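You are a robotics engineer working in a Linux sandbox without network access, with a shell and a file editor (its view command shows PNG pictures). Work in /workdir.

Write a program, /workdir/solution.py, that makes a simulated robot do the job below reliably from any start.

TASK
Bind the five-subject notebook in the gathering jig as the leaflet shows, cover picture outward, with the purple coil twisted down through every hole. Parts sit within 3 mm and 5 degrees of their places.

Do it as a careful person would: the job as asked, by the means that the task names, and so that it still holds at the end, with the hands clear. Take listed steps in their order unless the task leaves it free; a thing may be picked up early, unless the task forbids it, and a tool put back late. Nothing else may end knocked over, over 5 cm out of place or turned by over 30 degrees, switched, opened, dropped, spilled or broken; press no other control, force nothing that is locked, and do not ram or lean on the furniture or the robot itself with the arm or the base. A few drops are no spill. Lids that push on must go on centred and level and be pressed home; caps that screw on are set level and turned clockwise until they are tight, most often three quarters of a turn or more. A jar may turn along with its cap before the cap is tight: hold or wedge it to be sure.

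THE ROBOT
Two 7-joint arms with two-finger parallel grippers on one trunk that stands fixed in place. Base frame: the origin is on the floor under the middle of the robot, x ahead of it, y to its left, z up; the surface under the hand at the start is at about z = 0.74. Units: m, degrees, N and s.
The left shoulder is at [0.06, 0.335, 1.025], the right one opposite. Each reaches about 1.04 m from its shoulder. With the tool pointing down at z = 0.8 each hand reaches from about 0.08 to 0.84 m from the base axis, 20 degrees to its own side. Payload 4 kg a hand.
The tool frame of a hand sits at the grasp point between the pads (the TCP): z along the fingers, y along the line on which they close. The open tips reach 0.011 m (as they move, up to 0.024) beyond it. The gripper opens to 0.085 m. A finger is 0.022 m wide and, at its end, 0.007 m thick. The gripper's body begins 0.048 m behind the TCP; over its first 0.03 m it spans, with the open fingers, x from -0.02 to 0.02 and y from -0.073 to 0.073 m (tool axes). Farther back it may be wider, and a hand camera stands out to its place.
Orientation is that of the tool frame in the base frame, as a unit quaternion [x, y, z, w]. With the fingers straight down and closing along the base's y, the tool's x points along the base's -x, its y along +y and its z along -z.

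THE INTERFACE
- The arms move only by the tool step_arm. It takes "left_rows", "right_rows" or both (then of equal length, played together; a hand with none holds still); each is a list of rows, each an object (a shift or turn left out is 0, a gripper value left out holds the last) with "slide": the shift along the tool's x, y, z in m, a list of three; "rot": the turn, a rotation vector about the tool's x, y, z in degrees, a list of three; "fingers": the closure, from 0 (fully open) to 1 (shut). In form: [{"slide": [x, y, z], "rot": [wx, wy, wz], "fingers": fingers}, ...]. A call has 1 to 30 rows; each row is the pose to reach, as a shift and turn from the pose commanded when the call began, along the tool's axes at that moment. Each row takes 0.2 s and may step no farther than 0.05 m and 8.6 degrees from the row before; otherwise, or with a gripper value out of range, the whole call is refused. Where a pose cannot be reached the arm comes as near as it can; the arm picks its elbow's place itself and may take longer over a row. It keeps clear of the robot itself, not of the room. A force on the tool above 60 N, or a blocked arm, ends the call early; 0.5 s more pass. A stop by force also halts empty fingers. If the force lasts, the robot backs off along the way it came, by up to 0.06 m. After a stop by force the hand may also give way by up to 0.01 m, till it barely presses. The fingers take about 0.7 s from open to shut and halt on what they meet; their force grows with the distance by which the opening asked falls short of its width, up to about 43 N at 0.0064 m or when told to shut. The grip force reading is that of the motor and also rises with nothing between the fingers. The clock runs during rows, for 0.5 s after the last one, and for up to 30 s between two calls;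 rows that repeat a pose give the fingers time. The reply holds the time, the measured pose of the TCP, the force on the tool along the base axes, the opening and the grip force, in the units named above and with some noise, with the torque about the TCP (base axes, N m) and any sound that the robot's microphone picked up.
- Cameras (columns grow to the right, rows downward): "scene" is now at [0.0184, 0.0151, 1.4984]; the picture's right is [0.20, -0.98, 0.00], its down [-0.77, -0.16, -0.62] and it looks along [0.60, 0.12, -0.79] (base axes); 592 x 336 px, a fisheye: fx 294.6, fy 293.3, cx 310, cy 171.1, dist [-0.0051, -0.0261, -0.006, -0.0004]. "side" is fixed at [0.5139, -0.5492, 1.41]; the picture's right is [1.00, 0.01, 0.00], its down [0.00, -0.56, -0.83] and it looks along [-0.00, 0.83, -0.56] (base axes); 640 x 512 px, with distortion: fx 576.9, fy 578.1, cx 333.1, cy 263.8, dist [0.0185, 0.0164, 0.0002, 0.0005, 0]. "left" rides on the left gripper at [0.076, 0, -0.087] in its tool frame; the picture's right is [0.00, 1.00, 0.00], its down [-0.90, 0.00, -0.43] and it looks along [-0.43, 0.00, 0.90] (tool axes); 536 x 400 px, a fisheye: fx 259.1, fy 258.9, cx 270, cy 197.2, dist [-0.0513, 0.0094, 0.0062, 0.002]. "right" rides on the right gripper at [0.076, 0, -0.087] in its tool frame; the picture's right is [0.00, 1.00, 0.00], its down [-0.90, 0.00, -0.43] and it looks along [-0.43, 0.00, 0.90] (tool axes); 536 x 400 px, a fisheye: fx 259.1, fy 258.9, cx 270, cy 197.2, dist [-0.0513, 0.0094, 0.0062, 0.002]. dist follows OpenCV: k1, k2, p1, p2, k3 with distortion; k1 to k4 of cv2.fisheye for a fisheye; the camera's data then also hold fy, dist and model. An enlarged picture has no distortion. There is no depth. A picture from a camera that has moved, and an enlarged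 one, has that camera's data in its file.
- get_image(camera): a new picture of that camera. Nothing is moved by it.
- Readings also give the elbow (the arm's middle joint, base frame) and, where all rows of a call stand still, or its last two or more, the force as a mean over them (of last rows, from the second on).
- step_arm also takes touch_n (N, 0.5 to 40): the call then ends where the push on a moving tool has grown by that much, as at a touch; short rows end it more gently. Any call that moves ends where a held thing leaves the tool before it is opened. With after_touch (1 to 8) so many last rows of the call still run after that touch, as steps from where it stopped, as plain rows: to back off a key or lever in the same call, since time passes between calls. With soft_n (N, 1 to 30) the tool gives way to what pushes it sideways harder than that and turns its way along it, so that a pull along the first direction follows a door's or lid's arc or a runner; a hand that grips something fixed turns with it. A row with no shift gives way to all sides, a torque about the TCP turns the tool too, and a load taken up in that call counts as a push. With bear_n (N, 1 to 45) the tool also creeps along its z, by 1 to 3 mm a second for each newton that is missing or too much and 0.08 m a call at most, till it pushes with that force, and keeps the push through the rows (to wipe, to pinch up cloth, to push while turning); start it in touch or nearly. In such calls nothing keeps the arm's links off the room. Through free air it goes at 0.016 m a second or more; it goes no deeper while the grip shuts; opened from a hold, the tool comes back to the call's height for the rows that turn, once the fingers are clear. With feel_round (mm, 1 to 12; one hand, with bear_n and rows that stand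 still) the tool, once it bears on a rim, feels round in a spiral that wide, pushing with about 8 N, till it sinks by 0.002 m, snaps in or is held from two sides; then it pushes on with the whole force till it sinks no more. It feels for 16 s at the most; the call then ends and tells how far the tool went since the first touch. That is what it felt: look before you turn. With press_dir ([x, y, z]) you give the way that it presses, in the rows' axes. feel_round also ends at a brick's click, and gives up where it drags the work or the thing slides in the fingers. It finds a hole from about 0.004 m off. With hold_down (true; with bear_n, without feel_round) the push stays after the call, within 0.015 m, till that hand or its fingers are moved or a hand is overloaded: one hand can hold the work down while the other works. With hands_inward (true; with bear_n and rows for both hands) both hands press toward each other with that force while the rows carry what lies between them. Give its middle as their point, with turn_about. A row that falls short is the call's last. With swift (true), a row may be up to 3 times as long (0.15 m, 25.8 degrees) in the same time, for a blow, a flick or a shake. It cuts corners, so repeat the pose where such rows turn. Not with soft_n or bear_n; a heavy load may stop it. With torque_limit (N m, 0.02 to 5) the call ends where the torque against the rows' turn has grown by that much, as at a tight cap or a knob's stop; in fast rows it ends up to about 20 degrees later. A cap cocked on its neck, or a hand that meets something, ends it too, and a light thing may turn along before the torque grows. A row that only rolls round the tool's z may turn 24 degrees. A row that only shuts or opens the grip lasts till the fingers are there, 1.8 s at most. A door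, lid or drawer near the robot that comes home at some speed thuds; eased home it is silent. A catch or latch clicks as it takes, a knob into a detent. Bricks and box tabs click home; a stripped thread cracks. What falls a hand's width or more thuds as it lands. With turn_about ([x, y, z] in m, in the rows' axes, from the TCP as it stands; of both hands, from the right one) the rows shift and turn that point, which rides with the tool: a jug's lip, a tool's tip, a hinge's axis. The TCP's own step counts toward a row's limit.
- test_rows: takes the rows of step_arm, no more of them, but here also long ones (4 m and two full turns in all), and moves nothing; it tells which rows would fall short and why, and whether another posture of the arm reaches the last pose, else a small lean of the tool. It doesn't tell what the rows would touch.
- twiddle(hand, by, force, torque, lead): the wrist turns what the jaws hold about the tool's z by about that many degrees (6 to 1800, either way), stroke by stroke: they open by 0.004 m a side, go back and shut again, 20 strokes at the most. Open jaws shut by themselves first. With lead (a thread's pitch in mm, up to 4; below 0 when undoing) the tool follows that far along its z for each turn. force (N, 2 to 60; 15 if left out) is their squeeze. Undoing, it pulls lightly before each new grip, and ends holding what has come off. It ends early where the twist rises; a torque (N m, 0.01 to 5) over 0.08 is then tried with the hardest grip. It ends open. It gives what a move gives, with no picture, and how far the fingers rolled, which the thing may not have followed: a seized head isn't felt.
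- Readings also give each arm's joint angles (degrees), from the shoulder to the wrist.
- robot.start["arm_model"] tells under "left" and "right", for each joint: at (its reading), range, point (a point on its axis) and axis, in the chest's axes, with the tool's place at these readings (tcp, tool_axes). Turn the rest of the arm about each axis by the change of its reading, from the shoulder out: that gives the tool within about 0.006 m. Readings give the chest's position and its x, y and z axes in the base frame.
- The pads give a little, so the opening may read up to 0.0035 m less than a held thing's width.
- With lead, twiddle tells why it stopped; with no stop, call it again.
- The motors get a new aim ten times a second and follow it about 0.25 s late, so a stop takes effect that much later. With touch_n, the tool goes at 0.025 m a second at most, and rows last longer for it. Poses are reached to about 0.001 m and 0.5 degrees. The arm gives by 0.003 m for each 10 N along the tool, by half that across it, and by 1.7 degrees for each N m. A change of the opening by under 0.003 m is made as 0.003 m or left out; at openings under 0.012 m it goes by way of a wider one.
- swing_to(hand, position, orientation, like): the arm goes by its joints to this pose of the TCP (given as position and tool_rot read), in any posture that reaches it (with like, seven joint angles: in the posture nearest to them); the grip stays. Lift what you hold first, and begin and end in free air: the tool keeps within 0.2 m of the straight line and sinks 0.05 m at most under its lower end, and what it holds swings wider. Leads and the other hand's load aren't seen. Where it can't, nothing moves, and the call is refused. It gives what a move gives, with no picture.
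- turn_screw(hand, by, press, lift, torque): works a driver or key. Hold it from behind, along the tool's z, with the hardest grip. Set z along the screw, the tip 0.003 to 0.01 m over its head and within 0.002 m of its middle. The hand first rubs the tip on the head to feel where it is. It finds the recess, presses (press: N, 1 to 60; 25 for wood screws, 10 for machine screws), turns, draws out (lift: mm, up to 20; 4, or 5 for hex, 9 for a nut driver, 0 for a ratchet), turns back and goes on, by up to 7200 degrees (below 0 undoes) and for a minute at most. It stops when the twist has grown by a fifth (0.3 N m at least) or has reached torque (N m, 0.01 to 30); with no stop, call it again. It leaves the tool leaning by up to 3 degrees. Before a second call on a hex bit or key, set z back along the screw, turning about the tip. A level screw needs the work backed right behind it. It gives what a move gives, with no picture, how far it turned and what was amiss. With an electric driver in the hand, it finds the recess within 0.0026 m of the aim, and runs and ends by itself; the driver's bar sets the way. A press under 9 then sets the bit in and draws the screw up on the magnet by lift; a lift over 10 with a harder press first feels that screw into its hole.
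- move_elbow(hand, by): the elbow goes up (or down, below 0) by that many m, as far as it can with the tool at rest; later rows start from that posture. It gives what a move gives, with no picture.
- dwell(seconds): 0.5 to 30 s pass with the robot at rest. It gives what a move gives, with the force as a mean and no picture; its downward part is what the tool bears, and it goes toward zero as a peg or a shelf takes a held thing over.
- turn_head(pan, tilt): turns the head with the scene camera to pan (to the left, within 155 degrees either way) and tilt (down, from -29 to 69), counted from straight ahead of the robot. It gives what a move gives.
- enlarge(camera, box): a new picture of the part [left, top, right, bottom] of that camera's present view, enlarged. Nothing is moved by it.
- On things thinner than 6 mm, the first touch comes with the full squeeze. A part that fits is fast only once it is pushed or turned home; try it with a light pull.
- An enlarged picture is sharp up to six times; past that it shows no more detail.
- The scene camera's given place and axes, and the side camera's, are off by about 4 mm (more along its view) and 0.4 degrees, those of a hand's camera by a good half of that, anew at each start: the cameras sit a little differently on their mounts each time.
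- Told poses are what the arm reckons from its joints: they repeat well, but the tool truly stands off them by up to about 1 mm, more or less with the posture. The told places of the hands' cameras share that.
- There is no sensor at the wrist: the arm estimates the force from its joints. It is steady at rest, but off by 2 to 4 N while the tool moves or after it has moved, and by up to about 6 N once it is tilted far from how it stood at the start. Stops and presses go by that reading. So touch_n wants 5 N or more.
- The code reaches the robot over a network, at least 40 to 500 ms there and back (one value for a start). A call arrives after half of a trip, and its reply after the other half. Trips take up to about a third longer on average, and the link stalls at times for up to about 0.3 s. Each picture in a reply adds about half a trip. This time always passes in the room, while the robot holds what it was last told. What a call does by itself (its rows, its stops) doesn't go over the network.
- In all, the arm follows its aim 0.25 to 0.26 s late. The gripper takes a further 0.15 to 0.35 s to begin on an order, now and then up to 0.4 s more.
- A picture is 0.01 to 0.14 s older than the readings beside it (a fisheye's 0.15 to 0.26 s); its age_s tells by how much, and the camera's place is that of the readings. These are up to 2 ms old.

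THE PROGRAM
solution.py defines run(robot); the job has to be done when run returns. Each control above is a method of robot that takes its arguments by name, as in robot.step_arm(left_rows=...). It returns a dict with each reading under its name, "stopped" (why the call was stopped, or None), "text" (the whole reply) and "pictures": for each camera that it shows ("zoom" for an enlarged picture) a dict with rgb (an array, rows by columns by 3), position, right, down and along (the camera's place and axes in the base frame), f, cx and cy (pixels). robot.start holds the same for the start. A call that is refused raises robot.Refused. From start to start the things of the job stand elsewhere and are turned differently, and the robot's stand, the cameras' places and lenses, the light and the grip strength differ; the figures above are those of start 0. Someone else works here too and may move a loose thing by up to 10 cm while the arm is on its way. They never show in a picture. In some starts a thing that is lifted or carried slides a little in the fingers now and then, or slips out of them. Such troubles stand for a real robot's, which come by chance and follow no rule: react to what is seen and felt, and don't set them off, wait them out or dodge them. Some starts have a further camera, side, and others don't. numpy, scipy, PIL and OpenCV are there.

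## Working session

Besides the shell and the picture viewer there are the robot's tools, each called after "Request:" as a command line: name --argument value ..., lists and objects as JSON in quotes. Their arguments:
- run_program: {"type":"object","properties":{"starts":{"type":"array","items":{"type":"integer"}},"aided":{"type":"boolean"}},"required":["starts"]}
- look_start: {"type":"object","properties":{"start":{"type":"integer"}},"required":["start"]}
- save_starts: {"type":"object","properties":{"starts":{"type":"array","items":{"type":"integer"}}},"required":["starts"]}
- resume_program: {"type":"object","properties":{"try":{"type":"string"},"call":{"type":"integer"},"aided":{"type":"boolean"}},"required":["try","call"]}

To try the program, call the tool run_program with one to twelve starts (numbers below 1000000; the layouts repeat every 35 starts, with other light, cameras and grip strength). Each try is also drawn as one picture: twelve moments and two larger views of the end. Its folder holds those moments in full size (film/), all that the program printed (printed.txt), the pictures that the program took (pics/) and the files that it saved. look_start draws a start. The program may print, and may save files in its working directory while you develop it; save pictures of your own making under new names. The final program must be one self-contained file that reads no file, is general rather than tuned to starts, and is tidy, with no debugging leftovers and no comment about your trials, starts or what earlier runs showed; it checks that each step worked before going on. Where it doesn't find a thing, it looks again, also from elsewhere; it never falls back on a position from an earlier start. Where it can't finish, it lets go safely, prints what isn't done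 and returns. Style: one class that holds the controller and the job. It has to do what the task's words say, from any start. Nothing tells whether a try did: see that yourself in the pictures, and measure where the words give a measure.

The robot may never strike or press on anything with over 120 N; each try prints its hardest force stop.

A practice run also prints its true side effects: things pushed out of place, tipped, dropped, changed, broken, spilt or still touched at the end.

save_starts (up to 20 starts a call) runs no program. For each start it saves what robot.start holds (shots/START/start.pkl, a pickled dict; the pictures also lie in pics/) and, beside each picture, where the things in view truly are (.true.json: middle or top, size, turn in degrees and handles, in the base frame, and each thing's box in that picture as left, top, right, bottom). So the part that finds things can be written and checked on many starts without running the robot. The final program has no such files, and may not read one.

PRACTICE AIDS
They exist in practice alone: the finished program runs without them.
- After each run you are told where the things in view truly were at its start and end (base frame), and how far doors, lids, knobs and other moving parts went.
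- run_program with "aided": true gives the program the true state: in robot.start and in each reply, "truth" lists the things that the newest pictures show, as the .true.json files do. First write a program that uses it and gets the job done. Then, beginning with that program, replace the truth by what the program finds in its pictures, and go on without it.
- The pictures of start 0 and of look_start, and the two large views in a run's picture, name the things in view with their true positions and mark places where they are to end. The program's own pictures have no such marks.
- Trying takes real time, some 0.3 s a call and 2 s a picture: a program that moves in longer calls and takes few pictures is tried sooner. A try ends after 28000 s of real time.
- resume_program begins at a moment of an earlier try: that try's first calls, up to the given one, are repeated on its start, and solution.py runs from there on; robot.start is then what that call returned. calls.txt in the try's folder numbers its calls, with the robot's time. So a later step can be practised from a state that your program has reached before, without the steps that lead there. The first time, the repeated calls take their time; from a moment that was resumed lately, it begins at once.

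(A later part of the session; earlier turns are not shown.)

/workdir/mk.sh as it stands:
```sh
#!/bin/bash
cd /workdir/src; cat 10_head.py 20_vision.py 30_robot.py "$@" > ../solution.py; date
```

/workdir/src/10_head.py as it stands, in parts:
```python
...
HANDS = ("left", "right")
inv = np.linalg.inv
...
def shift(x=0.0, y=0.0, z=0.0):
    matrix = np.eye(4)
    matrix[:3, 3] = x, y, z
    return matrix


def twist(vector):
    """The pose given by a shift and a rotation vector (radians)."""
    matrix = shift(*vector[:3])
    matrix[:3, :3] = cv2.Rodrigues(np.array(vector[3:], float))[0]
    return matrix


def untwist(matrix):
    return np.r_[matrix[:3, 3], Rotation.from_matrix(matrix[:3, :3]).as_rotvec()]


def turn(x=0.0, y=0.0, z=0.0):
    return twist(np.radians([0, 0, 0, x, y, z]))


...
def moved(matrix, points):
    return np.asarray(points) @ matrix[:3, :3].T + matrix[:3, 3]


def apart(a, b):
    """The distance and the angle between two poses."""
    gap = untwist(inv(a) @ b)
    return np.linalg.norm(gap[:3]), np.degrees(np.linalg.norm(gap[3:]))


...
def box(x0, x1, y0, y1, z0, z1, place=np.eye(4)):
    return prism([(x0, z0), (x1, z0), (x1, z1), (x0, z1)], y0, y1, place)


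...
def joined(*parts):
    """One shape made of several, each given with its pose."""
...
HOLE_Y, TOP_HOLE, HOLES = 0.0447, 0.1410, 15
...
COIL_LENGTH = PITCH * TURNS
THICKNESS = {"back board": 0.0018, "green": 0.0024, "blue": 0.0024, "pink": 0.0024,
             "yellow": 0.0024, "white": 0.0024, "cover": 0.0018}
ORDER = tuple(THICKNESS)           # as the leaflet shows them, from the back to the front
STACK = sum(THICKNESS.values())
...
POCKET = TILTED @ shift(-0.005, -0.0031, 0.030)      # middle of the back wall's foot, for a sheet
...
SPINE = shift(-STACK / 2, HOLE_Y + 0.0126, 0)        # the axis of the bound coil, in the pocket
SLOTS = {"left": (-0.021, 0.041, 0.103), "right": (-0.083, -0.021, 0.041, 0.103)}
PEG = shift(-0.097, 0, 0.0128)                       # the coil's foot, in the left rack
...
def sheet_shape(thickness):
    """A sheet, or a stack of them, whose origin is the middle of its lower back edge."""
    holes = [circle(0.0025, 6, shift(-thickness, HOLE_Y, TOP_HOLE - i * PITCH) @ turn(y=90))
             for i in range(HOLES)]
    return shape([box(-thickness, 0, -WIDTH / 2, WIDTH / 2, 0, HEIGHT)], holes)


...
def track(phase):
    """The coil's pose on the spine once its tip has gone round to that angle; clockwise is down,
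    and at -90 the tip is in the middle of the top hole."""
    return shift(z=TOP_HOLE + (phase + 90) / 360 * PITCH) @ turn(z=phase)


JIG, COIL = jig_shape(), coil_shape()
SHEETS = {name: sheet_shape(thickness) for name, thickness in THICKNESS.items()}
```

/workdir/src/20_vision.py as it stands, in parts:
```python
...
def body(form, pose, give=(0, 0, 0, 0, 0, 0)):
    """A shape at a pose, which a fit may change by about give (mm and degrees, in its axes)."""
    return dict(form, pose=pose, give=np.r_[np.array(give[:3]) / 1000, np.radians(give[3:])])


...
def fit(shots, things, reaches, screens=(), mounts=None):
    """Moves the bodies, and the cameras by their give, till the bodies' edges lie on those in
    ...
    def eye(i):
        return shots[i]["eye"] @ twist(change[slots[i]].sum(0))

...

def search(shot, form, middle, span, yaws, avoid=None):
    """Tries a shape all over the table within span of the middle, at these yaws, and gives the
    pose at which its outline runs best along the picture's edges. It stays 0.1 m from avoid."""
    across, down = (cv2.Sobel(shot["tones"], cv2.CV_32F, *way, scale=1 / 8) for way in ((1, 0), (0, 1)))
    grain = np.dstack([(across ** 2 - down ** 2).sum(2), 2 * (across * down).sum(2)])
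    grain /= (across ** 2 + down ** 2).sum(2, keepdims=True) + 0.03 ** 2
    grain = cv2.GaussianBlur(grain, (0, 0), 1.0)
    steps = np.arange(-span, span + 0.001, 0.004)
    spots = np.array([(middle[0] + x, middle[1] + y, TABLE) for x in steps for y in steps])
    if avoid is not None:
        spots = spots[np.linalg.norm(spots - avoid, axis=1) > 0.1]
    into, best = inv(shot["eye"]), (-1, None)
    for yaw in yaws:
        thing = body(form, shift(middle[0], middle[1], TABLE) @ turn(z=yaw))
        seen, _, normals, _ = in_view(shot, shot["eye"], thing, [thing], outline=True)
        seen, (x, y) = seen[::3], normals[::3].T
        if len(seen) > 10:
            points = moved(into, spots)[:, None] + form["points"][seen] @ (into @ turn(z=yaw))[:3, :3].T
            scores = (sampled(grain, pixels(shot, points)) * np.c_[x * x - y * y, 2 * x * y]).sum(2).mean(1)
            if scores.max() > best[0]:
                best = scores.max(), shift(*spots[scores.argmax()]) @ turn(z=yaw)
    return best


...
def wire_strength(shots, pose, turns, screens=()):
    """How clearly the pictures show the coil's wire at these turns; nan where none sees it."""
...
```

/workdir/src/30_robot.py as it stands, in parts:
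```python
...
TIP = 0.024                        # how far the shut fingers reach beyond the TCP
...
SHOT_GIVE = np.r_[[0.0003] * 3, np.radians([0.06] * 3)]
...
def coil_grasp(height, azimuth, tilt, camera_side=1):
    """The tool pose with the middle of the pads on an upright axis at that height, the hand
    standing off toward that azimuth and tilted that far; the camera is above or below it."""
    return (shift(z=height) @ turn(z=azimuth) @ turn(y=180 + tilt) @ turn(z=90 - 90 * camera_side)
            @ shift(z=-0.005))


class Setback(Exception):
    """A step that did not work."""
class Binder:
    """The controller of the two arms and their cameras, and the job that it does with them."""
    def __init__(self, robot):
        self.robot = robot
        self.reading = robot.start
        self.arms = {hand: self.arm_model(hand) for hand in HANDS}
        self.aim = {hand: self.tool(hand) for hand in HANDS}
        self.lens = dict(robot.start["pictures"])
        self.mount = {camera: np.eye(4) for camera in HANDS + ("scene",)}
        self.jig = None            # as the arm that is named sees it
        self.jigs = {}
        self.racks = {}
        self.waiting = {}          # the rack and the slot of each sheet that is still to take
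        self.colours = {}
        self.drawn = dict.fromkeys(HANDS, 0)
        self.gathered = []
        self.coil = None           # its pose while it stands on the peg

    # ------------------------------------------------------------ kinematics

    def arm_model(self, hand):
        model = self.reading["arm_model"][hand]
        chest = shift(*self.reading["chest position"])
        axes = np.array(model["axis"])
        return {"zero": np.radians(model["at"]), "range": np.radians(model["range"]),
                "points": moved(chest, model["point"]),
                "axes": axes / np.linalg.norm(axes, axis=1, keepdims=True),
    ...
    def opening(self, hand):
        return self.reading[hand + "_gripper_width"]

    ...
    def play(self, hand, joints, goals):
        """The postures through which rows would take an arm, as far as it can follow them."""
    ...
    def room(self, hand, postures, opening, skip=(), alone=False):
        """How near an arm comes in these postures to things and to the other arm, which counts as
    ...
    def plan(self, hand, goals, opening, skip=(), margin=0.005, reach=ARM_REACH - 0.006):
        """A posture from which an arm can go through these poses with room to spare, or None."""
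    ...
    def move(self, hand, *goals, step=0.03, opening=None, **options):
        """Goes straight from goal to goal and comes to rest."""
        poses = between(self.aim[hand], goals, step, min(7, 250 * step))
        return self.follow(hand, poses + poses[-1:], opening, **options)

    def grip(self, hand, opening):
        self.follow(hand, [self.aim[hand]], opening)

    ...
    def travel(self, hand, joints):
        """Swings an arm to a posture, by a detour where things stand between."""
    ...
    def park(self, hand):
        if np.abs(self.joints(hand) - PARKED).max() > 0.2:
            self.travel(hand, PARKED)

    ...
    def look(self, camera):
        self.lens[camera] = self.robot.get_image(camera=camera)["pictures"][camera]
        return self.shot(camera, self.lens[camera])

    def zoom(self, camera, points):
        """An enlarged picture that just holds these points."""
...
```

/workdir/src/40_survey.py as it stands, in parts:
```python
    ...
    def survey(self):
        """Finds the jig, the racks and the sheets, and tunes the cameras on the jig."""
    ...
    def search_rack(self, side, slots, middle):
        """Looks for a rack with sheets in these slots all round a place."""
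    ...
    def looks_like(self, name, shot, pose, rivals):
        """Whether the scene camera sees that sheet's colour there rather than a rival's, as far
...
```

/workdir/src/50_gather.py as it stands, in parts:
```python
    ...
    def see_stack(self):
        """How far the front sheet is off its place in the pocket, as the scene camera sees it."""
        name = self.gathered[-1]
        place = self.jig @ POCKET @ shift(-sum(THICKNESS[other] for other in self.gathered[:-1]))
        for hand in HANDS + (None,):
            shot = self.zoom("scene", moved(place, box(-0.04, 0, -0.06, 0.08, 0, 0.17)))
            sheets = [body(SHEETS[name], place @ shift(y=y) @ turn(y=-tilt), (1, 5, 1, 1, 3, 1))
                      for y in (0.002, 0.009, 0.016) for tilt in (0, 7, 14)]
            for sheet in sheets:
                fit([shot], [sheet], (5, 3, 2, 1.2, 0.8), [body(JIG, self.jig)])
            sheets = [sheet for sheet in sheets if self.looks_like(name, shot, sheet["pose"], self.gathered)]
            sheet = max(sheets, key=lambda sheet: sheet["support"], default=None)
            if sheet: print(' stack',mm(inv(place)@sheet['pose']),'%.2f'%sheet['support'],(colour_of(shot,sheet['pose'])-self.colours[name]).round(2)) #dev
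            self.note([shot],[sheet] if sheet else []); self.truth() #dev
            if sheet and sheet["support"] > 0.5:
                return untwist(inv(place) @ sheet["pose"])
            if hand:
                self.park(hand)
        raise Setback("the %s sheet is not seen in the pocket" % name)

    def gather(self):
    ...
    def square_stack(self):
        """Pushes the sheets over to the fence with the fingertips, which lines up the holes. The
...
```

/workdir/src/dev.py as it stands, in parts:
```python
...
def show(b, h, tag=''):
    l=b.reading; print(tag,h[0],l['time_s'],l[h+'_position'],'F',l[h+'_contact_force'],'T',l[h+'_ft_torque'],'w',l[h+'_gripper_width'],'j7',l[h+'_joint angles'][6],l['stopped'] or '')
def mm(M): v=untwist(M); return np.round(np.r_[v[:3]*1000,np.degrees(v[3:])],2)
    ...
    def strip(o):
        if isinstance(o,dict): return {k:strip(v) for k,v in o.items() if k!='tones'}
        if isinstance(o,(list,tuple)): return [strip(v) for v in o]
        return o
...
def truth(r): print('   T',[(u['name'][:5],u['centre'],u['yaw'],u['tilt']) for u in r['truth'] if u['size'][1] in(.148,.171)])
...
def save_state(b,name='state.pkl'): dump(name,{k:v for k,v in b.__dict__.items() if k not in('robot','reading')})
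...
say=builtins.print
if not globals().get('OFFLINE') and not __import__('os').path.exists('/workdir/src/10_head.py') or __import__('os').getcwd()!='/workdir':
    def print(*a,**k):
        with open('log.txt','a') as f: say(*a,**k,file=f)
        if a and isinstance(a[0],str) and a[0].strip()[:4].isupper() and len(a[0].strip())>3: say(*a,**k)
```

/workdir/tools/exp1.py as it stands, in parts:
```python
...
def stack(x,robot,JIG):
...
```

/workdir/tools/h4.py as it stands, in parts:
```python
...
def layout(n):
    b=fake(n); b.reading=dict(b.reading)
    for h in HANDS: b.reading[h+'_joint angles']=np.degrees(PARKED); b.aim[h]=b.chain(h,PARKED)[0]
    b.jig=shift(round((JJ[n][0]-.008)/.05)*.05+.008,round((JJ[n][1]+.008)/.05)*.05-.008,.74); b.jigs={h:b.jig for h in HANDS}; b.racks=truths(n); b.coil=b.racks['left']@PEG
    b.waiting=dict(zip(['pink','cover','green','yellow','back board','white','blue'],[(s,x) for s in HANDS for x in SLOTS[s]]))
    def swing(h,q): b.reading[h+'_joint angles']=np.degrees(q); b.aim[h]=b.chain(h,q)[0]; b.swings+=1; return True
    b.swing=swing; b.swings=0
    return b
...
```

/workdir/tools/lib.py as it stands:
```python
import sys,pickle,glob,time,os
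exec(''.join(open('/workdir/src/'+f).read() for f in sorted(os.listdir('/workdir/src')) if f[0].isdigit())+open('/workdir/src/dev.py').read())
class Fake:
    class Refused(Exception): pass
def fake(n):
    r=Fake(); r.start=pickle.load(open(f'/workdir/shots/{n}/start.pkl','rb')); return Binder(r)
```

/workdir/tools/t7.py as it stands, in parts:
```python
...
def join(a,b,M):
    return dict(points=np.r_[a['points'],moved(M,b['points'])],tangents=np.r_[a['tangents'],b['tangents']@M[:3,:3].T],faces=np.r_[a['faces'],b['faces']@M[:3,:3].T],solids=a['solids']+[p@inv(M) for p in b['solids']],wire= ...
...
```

View /workdir/runs/022_start6/film.png

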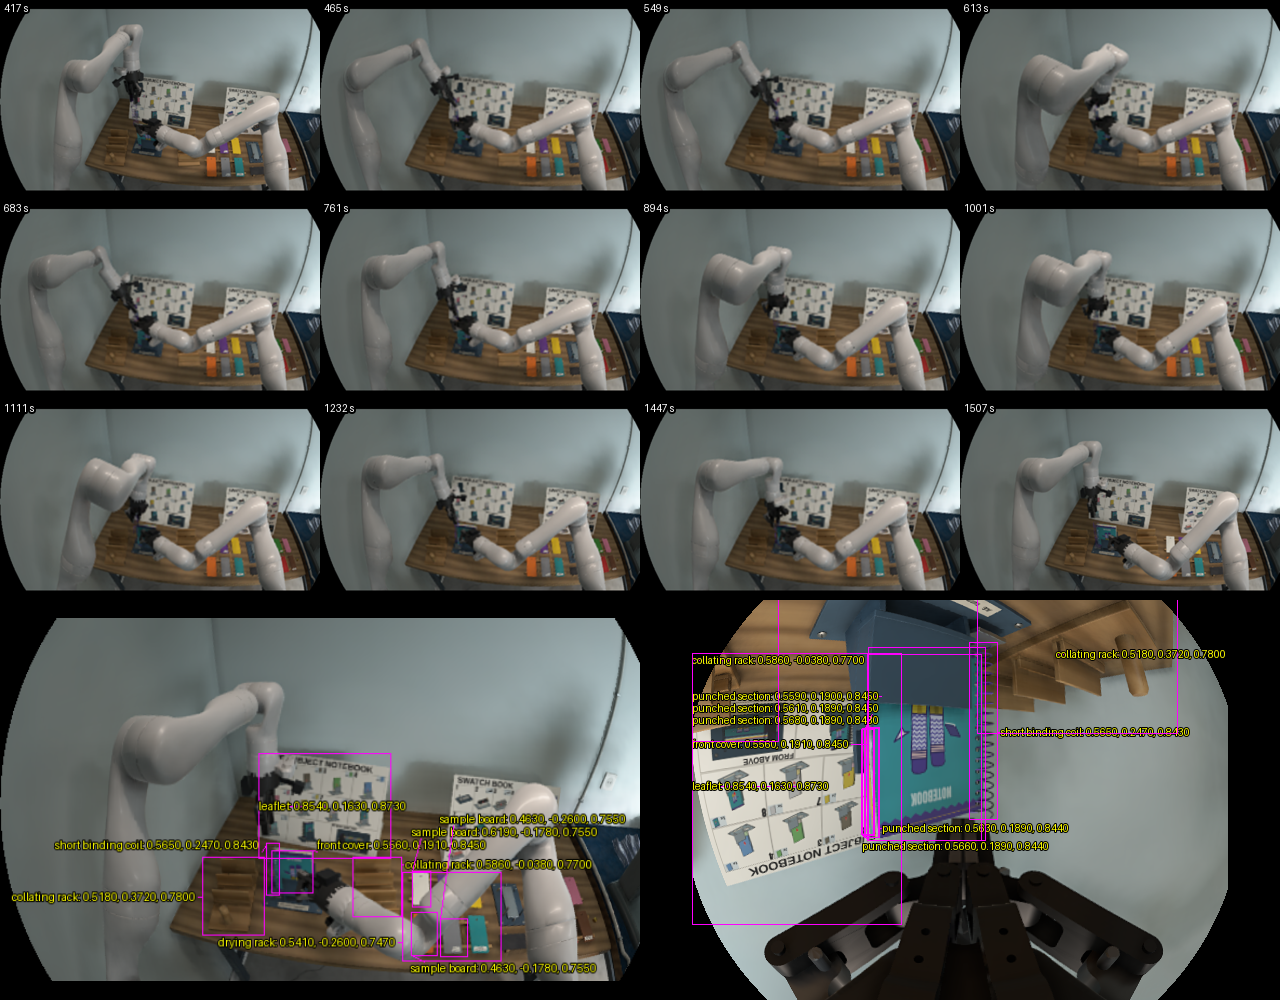

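```bash
cd /workdir; python - <<'EOF'
p='src/10_head.py'; s=open(p).read()
s=s.replace('''SLOTS = {''','''COVER_PLACE = inv(SPINE) @ shift(THICKNESS["cover"] - STACK)         # as seen from that axis
FINISH = -16 * 360                 # the phase of the coil's tip once it is through every hole
COIL_GRIP = 0.027
SLOTS = {''')
open(p,'w').write(s)
p='src/20_vision.py'; s=open(p).read()
s=s.replace('''def search(shot,''','''def best_fit(shots, things, screens=()):
    """Fits each of several guesses by itself and gives them, the best supported first."""
    for thing in things:
        fit([dict(shot) for shot in shots], [thing], (4, 3, 2, 1.2, 0.8), screens)
    return sorted(things, key=lambda thing: -thing["support"])


def search(shot,''')
open(p,'w').write(s)
p='src/50_gather.py'; s=open(p).read()
a=s.index("            sheets = [body(SHEETS[name], place @ shift(y=y)"); b=s.index("            if sheet: print(' stack'")
s=s[:a]+'''            guesses = [body(SHEETS[name], place @ shift(y=y) @ turn(y=-tilt), (1, 5, 1, 1, 3, 1))
                       for y in (0.002, 0.008, 0.014, 0.02) for tilt in (-3, 2, 8, 14)]
            sheet = next((sheet for sheet in best_fit([shot], guesses, [body(JIG, self.jig)])
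                          if self.looks_like(name, shot, sheet["pose"], self.gathered)), None)
'''+s[b:]
open(p,'w').write(s)
p='src/30_robot.py'; s=open(p).read()
s=s.replace('''        self.coil = None           # its pose while it stands on the peg
''','''        self.coil = None           # its pose while it stands on the peg
        self.spine = None          # the bound coil's axis for the left arm
        self.seen = None           # the same for the right arm and its camera
        self.phase = 0             # how far the coil's tip has gone round
        self.lean = np.eye(4)      # how the coil stands off its track
        self.azimuth = 0           # the side from which the left hand holds it
        self.stroke = (0, 0)       # the azimuths between which that hand may turn it
        self.drifts = {}           # how far each part of a stroke is wont to pull the coil off
        self.steadying = False     # whether the right hand holds it while the left one goes back
''')
open(p,'w').write(s)
EOF
cat > src/55_coil.py <<'EOF'

    # ------------------------------------------------------------ bringing the coil

    def find_coil(self, hand=None):
        """Measures how the coil stands on its peg, with the scene camera and that of a hand."""
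        for _ in range(3):
            foot = self.racks["left"] @ PEG
            shots = [dict(self.zoom("scene", moved(foot, box(-0.03, 0.03, -0.03, 0.03, 0, 0.18))),
                          give=SHOT_GIVE * (5, 5, 5, 1, 1, 1))]
            if hand:
                shots.append(self.look(hand))
            guesses = [body(COIL, foot @ shift(0, y / 1000) @ turn(x, lean), (2, 2, 0.5, 2, 2, 15))
                       for x, y, lean in itertools.product((-2, 0, 2), (-3, 3), (-4, -2, 0, 2))]
            coil = best_fit(shots, guesses)[0]
            print(' coil',hand,mm(inv(foot)@coil['pose']),np.round(sorted(g['support'] for g in guesses)[::-3],2)); self.note(shots,[coil]); self.log.append(dict(coil=shots,foot=foot,pose=coil['pose'])) #dev
            if coil["support"] > 0.4:
                self.coil = coil["pose"]
                return
            self.search_rack("left", (), self.racks["left"][:3, 3])
        raise Setback("the coil is not on its peg")

    def coil_way(self, azimuth, tilt):
        """The left tool's poses from before the coil, with it up off the peg, to above the spine."""
        grasp = coil_grasp(COIL_LENGTH - 0.028, azimuth, tilt)
        places = [self.coil, self.coil @ shift(z=0.1)] + [
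            self.spine @ shift(*offset) @ track(0) for offset in ((-0.01, 0.05, 0.025), (0, 0, 0.012))]
        return [self.coil @ grasp @ shift(z=-0.08)] + [place @ grasp for place in places]

    def take_coil(self):
        """Lifts the coil off its peg and holds it above the spine; tells whether that worked."""
        self.find_coil()
        for tilt, azimuth in itertools.product((30, 40, 20), (-190, -130, -160, -220)):
            way = self.coil_way(azimuth, tilt)
            down = [self.spine @ track(phase) @ coil_grasp(COIL_LENGTH - 0.028, azimuth, tilt)
                    for phase in np.linspace(0, -250 - azimuth, 5)]
            joints = self.plan("left", way + down, 0.05, ("coil", "stack"))
            if joints is not None:
                break
        else:
            raise Setback("the coil is out of reach")
        print('take coil',tilt,azimuth,np.degrees(joints).round()) #dev
        self.travel("left", joints)
        self.grip("left", 0.055)
        before, earlier = self.aim["left"], self.coil
        self.find_coil("left")
        if apart(earlier, self.coil)[0] > 0.01:
            return False
        _, gripped, lifted, beside, above = self.coil_way(azimuth, tilt)
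        if self.move("left", gripped, step=0.008, touch_n=8):
            self.grip("left", COIL_GRIP)
            show(self,'left','coil') #dev
            if (self.opening("left") > COIL_GRIP + 0.001 and self.move("left", lifted, step=0.01)
                    and self.move("left", beside, above, step=0.02)):
                self.coil, self.azimuth, self.phase, self.lean = None, azimuth, 0, shift(z=0.012)
                return True
        print('LOST coil',self.reading['stopped']); show(self,'left'); self.truth(); self.note([self.zoom('scene',box(.4,.8,-.15,.52,.74,.9)),self.look('left')],[]) #dev
        self.grip("left", 0.055)
        self.move("left", self.aim["left"] @ shift(z=-0.06))
        return False

    def hold_pose(self):
        """The right tool's pose with its fingers round the coil, just above the stack."""
        return self.seen @ coil_grasp(0.172, -125, 82, -1) @ shift(z=-0.003)

    def anchor(self, shot, form):
        """Fixes the spine for the right camera by something that it sees beside it."""
        thing = body(form, self.seen, (2, 2, 2, 0.4, 0.4, 0.4))
        fit([shot], [thing], (4, 3, 2, 1.2, 0.8, 0.6), [self.stack_body(), self.jig_body()])
        print('anchor',mm(inv(self.seen)@thing['pose']),'%.2f'%thing['support']); self.note([shot],[thing]) #dev
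        if thing["support"] > 0.5:
            self.seen = thing["pose"]

    def stack_body(self):
        return body(sheet_shape(STACK - 0.0025), self.seen @ inv(SPINE))

    def jig_body(self):
        return body(JIG, self.seen @ inv(POCKET @ SPINE))

    def start_coil(self):
        """Sets the coil on the spine with its tip just behind the top hole, and the right hand
        round it."""
        self.spine, self.seen = (self.jigs[hand] @ POCKET @ SPINE for hand in HANDS)
        ready = shift(0, -0.03, 0.06) @ self.hold_pose() @ shift(z=-0.12)
        way = [self.hold_pose() @ shift(z=-0.05), self.hold_pose()] + self.stop_way()
        postures = [joints for joints in self.postures("right", ready) if self.play("right", joints, way)]
        if not postures:
            raise Setback("the right hand cannot reach the spine")
        self.park("left")
        self.travel("right", min(postures, key=lambda joints: abs(joints[6]) + 0.3 * abs(joints[2])))
        print('right',self.reading['right_joint angles']) #dev
        self.move("right", way[0], opening=0.055)
        self.anchor(self.look("right"), joined((SHEETS["cover"], COVER_PLACE)))
        if not any(self.take_coil() for _ in range(5)):
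            raise Setback("the coil could not be taken")
        self.gauge(wide=True)
        lifted = self.lean @ track(self.phase)
        self.phase = (self.phase + 180) % 360 - 180
        self.lean = lifted @ inv(track(self.phase))
        self.sweep(min(0, self.phase), shift(z=0.012))
        self.move("right", self.hold_pose(), step=0.015)
        self.steadying = True
        self.anchor(self.look("right"), joined((SHEETS["cover"], COVER_PLACE)))
        self.move("right", self.hold_pose(), opening=0.036)
        self.gauge(wide=True)
        self.sweep(0, shift(z=0.005))
        self.sweep(0, np.eye(4))
        self.stroke = (-130, -250)
EOF
cat > src/60_thread.py <<'EOF'

    # ------------------------------------------------------------ twisting the coil in

    def gauge(self, wide=False):
        """Measures with the right camera how the coil stands on the spine and how far its tip has
        come. Returns by how much the tip lags and how far the cover has been dragged along."""
        if self.steadying:
            shot = self.look("right")
        else:
            tip = track(self.phase)[2, 3]
            shot = self.zoom("right", moved(self.seen, box(-0.015, 0.015, -0.04, 0.015,
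                                                           min(0.09, tip - 0.01), max(0.15, tip + 0.08))))
        shot["give"] = SHOT_GIVE / 10
        screens = [self.stack_body(), self.jig_body()]
        cover = body(SHEETS["cover"], self.seen @ COVER_PLACE, (1, 2, 1, 0.5, 0.5, 0.5))
        fit([shot], [cover], (4, 3, 2, 1.2, 0.8, 0.6), screens)
        screens.append(cover)
        expected = self.seen @ self.lean @ track(self.phase)
        coil = body(COIL, expected, (2, 2, 2, 1.5, 1.5, 0.05))
        fit([shot], [coil], (3, 3, 2, 1.2, 0.8, 0.6), screens)
        if wide or coil["support"] < 0.4:
            guesses = [body(COIL, expected @ shift(*offset), (3, 3, 3, 2, 2, 0.05)) for offset in
                       itertools.product((-0.005, 0, 0.005), (-0.005, 0, 0.005), (-0.003, 0, 0.003))]
            coil = best_fit([shot], guesses + [coil], screens)[0]
        self.log.append(dict(gauge=dict(shot,tones=0),seen=self.seen,expected=expected,pose=coil['pose'],phase=self.phase,azimuth=self.azimuth,steadying=self.steadying)) #dev
        if wide: self.note([shot],[coil,cover],screens) #dev
        if coil["support"] < 0.2:
            raise Setback("the coil is not seen on the spine")
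        self.lean = inv(self.seen) @ coil["pose"] @ inv(track(self.phase))
        turns = np.arange(-1.5, 2, 0.01)
        strength = wire_strength([shot], coil["pose"], turns, screens)
        score = np.cumsum(np.nan_to_num(0.1 - strength))
        likely = turns[score > score.max() - 0.8]
        lag = 360 * likely[np.abs(likely).argmin()]
        self.phase += lag
        corner = (0, HOLE_Y, max(0.07, track(self.phase)[2, 3]))
        drag = moved(inv(self.seen @ COVER_PLACE) @ cover["pose"], corner) - corner
        M=shift(z=(max(0,track(self.phase)[2,3])+TOP_HOLE)/2); print(' %5d az %d coil'%(self.phase,self.azimuth),mm(inv(M)@self.lean@M)[:5].round(1),'%.2f'%coil['support'],'cover',(drag*1000).round(1),'%.2f'%cover['support'],'lag %d (%d)'%(lag,360*turns[score.argmax()]),'F',self.reading['left_contact_force'],'w',self.opening('left'),'t',self.reading['time_s']) #dev
        return lag, (drag[1] - drag[0]) / np.sqrt(2)

    def sweep(self, by, aim):
        """The left hand sets the coil off its track by aim, turns it clockwise by that much and
        has it gauged."""
        grasp = inv(self.spine @ self.lean @ track(self.phase)) @ self.aim["left"]
        part = round(self.azimuth / 20), round(by / 20), self.steadying
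        drift = self.drifts.get(part, np.zeros(6))
        error = untwist(inv(aim) @ self.lean)
        shares = np.r_[0, np.linspace(0, 1, int(abs(by) / 7) + 2), 1]
        ran = self.follow("left", [
            self.spine @ aim @ twist(error * (i == 0) / 2 - drift * share)
            @ track(self.phase - by * share) @ grasp for i, share in enumerate(shares)])
        if not ran: print('STOPPED sweep',self.reading['stopped']) #dev
        self.phase, self.azimuth, self.lean = self.phase - by, self.azimuth - by, aim
        lag, drag = self.gauge()
        if by > 30 and abs(lag) < 10:
            drift = drift + 0.4 * untwist(inv(aim) @ self.lean)
            middle = np.linalg.norm(moved(twist(drift), (0, 0, 0.12)) - (0, 0, 0.12))
            self.drifts[part] = drift / max(1, middle / 0.003, np.linalg.norm(drift[3:]) / 0.025)
        return lag, drag

    def regrip(self, backward):
        """Takes the coil anew at the start of a stroke, or at its end to turn backward."""
        top = track(self.phase)[2, 3] + COIL_LENGTH
        if self.steadying and top < 0.245:
            self.stop_cover()
        if self.steadying:
            self.grip("right", COIL_GRIP)
        if top > 0.172:
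            self.stroke = (-130, -250)
            grasps = [coil_grasp(max(top - 0.028, 0.177), 0, tilt) for tilt in (15, 30, 40)]
        else:
            self.stroke = (-240, -300)
            grasps = [shift(0.006) @ coil_grasp(top - 0.016, 0, 0)]
        start, end = self.stroke[::-1] if backward else self.stroke
        for grasp in grasps:
            back, forth = [[self.spine @ turn(z=azimuth) @ grasp for azimuth in
                            np.linspace(a, b, int(abs(a - b) / 8) + 2)]
                           for a, b in ((self.azimuth, start), (start, end))]
            postures = self.play("left", self.joints("left"), back + forth)
            if (postures and min(joints[3] for joints in postures) > 0.4
                    and self.room("left", postures, 0.045, ("stack",)) > 0.005):
                break
        else:
            raise Setback("the left hand has no room to turn the coil")
        print('regrip',round(top,4),np.degrees(np.arccos(-grasp[2,2])).round(),self.reading['left_joint angles']) #dev
        self.grip("left", 0.042 if self.steadying else 0.055)
        self.move("left", *back)
        self.grip("left", COIL_GRIP)
        if self.opening("left") < COIL_GRIP + 0.0005:
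            raise Setback("the left hand has lost the coil")
        if self.steadying:
            self.grip("right", 0.036)
        self.azimuth, self.lean = start, np.eye(4)
        self.gauge()

    def stop_way(self):
        """The right tool's poses from the coil to where a fingertip stands just before the cover."""
        front = self.seen @ shift(-0.035) @ inv(self.seen)
        stop = (self.seen @ shift(-STACK / 2 - 0.001, -0.045, 0.115) @ turn(z=-135) @ turn(y=258)
                @ turn(z=180) @ shift(0, 0.007, -TIP))
        off = self.hold_pose() @ shift(z=-0.045)
        return [off, front @ off, front @ stop, stop]

    def stop_cover(self):
        """The right hand leaves the coil to the holes and keeps the tip from pushing the cover off."""
        off, front, before, stop = self.stop_way()
        self.move("right", off, front, step=0.015)
        self.move("right", before, opening=0)
        self.move("right", stop, step=0.008)
        self.steadying = False
        self.anchor(self.look("right"), joined((JIG, inv(POCKET @ SPINE))))

    def twist_in(self):
        """Turns the coil in, stroke by stroke. Where its tip misses a hole, it is turned back and
        tried again a little to one side."""
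        misses, reached, back = 0, self.phase, False
        while self.phase > FINISH + 4:
            left = self.stroke[0] - self.azimuth if back else self.azimuth - self.stroke[1]
            if left < 30:
                self.regrip(back)
                left = 60
            by = -min(60, left) if back else min(60, left, self.phase - FINISH)
            aside = 0.0007 * np.array([(0, 0), (1, 0), (0, -1), (-1, 0), (0, 1)])[misses % 5]
            lift = 0.0003 + 0.0008 * np.clip(-1 - self.phase / 100, 0, 1)
            lag, drag = self.sweep(by, shift(0, 0.0003 + aside[0], lift + aside[1]))
            back = by > 0 and (lag > 25 or drag > 0.0045)
            if back: print('BACK',self.phase,lag,drag); self.truth() #dev
            if self.phase < reached - 360:
                misses, reached = 0, self.phase
            misses += back
            if misses > 10:
                raise Setback("the coil's tip does not go through hole %d" % (1 - self.phase // 360))
            if self.phase < getattr(self,'until',-1e9): return #dev
EOF
cat > src/y3.py <<'EOF'


def run(robot):
    b=Binder(robot); b.until=-700
    try:
        b.survey(); b.log=[]; print('surveyed',b.reading['time_s'])
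        b.gather(); b.square_stack(); save_state(b,'squared.pkl'); b.start_coil(); b.truth(); b.twist_in(); b.truth()
    except Setback as e:
        print('SETBACK',e)
    finally: save_state(b); say([l for l in open('log.txt') if l.startswith('   T')][-1].strip())
EOF
cat > /tmp/c.py <<'EOF'
__name__='x'
exec(open('/workdir/tools/h4.py').read())
class Stop(Exception): pass
for n in range(20):
  b=layout(n); b.waiting={}; b.gathered=list(ORDER)
  b.grip=lambda *a:0; b.anchor=lambda *a:0; b.look=lambda *a:0; b.find_coil=lambda *a:0
  def follow(h,poses,*a,**k):
      q=b.play(h,b.joints(h),poses); assert q,(h,'play'); b.rooms.append(b.room(h,q,.05,('stack','coil'))); b.reading[h+'_joint angles']=np.degrees(q[-1]); b.aim[h]=poses[-1]; return True
  b.follow=follow; b.rooms=[]; b.gauge=lambda **k:(0,0)
  try:
    b.start_coil(); r=min(b.rooms); b.rooms=[]; tl=[]
    import io,contextlib
    with contextlib.redirect_stdout(io.StringIO()) as f: b.twist_in()
    print(n,round(r,3),round(min(b.rooms),3),''.join(l.split()[2][0] for l in f.getvalue().splitlines() if l.startswith('regrip')),b.phase)
  except Setback as e: print(n,'FAIL',e,b.phase)
EOF
python /tmp/c.py 2>&1 | paste - - - | cut -c1-230
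```

```text
right [ -22.3673   63.6936  -78.2953  119.5559   -9.8034  -33.5418 -118.0503]	take coil 30 -190 [-34.   6. -16. 126. -33.  27.  61.]	coil l 0.0 [0.4128, 0.203, 1.0979] F [0.0, 0.0, 0.0] T [0.0, 0.0, 0.0] w 0.0852 j7 66.08545714650
0 0.012 0.004 111111111111111111111111111111111111111111110000000 -5760	right [ -13.6227   61.941   -71.0264  106.9982   -5.6982  -27.4567 -125.3057]	take coil 30 -190 [ 21.  10.  14. 121.  28.  26. -52.]
coil l 0.0 [0.3769, 0.2633, 1.1367] F [0.0, 0.0, 0.0] T [0.0, 0.0, 0.0] w 0.0853 j7 -54.482238169707124 	1 0.012 0.004 333333333333311111111111111111111111111111110000000 -5760	right [ -22.5427   66.6251  -78.1819  110.7741  -11.7
take coil 30 -130 [ 30.  12.  16. 119.  36.  40. -85.]	coil l 0.0 [0.4229, 0.1802, 1.1014] F [0.0, 0.0, 0.0] T [0.0, 0.0, 0.0] w 0.085 j7 -88.6923671916425 	2 0.014 0.004 333333333333333111111111111111111111111111100000000 -5760
right [ -12.5386   58.153   -70.2234  115.414    -5.2905  -35.3163 -129.9265]	take coil 30 -190 [-42.   5. -17. 127. -37.  30.  70.]	coil l 0.0 [0.4844, 0.2466, 1.0574] F [0.0, 0.0, 0.0] T [0.0, 0.0, 0.0] w 0.0851 j7 78.1877689756
3 0.012 0.004 111111111111111111111111111111111111111111110000000 -5760	right [ -22.4105   63.8046  -78.3204  119.5573   -9.8019  -33.5419 -117.9294]	take coil 30 -130 [ 24.   9.  15. 122.  35.  31. -69.]
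coil l 0.0 [0.4988, 0.2157, 1.0565] F [0.0, 0.0, 0.0] T [0.0, 0.0, 0.0] w 0.0853 j7 -73.48898251888615 	4 0.014 0.004 111111111111111111111111111111111111111111100000000 -5760	right [  -2.6975   54.8296  -63.0155  110.4019   -4.60
take coil 30 -190 [-39.   8. -15. 124. -28.  24.  50.]	coil l 0.0 [0.4497, 0.4368, 1.0968] F [0.0, 0.0, 0.0] T [0.0, 0.0, 0.0] w 0.085 j7 52.752548828493474 	5 0.012 0.004 111111111111111111111111111111111111111111110000000 -5760
right [ -10.2041   54.5949  -69.6786  123.3117   -6.4931  -43.6443 -133.358 ]	take coil 30 -190 [-32. -10. -18. 140. -28.  23.  39.]	Traceback (most recent call last):
  File "/tmp/c.py", line 11, in <module>	    b.start_coil(); r=min(b.rooms); b.rooms=[]; tl=[]	    ~~~~~~~~~~~~^^
  File "<string>", line 1231, in start_coil	  File "<string>", line 1231, in <genexpr>	  File "<string>", line 1187, in take_coil
  File "<string>", line 682, in move	  File "/tmp/c.py", line 8, in follow	    q=b.play(h,b.joints(h),poses); assert q,(h,'play'); b.rooms.append(b.room(h,q,.05,('stack','coil'))); b.reading[h+'_joint angles']=np.degrees(q[-1]); b
                                          ^	AssertionError: ('left', 'play')	
```

```bash
cd /workdir; python - <<'EOF'
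p='src/55_coil.py'; s=open(p).read()
s=s.replace('''            if joints is not None:
                break
        else:
            raise Setback("the coil is out of reach")''','''            if joints is not None and joints[3] < np.radians(130):
                break
        else:
            raise Setback("the coil is out of reach")''')
open(p,'w').write(s)
EOF
python /tmp/c.py 2>&1 | grep -v '^coil\|^right' | paste - -  | cut -c1-230
```

```text
take coil 30 -190 [-34.   6. -16. 126. -33.  27.  61.]	0 0.012 0.004 111111111111111111111111111111111111111111110000000 -5760
take coil 30 -190 [ 21.  10.  14. 121.  28.  26. -52.]	1 0.012 0.004 333333333333311111111111111111111111111111110000000 -5760
take coil 30 -130 [ 30.  12.  16. 119.  36.  40. -85.]	2 0.014 0.004 333333333333333111111111111111111111111111100000000 -5760
take coil 30 -190 [-42.   5. -17. 127. -37.  30.  70.]	3 0.012 0.004 111111111111111111111111111111111111111111110000000 -5760
take coil 30 -130 [ 24.   9.  15. 122.  35.  31. -69.]	4 0.014 0.004 111111111111111111111111111111111111111111100000000 -5760
take coil 30 -190 [-39.   8. -15. 124. -28.  24.  50.]	5 0.012 0.004 111111111111111111111111111111111111111111110000000 -5760
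take coil 30 -130 [  40.    8.   13.  123.   36.   53. -109.]	6 0.014 0.004 111111111111111111111111111111111111111111100000000 -5760
take coil 30 -190 [-35.   5. -17. 127. -37.  30.  70.]	7 0.012 0.004 111111111111111111111111111111111111111111110000000 -5760
take coil 30 -190 [  5.   8.   1. 123.   4.  19.  -6.]	8 0.012 0.004 111111111111111111111111111111111111111111110000000 -5760
take coil 30 -130 [ -2.   3.  10. 129.  29.  23. -48.]	9 0.014 0.004 111111111111111111111111111111111111111111100000000 -5760
take coil 30 -190 [-33.  10. -18. 120. -31.  28.  61.]	10 0.011 0.004 111111111111111111111111111111111111111111110000000 -5760
take coil 30 -130 [ 11.  13.  13. 117.  25.  26. -48.]	11 0.014 0.004 333333333333111111111111111111111111111111100000000 -5760
take coil 30 -130 [ 25.  15.  16. 114.  31.  34. -68.]	12 0.014 0.004 333333333333333111111111111111111111111111100000000 -5760
take coil 30 -190 [-42.   4. -15. 128. -33.  25.  57.]	13 0.012 0.004 111111111111111111111111111111111111111111110000000 -5760
take coil 30 -130 [  33.   17.   14.  112.   31.   58. -110.]	14 0.014 0.004 111111111111111111111111111111111111111111100000000 -5760
take coil 30 -130 [  36.   16.   15.  112.   32.   55. -107.]	15 0.014 0.004 111111111111111111111111111111111111111111100000000 -5760
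take coil 30 -190 [-32.   3. -11. 129. -25.  21.  40.]	16 0.012 0.004 111111111111111111111111111111111111111111110000000 -5760
take coil 30 -130 [ 17.   9.  15. 122.  35.  31. -69.]	17 0.014 0.004 333333333333111111111111111111111111111111100000000 -5760
take coil 30 -190 [-17.   4.  -7. 127. -14.  19.  23.]	18 0.012 0.004 333333333333333311111111111111111111111111110000000 -5760
take coil 30 -190 [-19.   9. -10. 122. -16.  21.  28.]	19 0.012 0.004 111111111111111111111111111111111111111111110000000 -5760
```

```bash
cd /workdir; ./mk.sh 40_survey.py 50_gather.py 55_coil.py 60_thread.py dev.py y3.py; df -h /workdir | tail -1
```

```text
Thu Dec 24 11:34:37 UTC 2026
/dev/vda        252G  2.4G   79G   3% /
```

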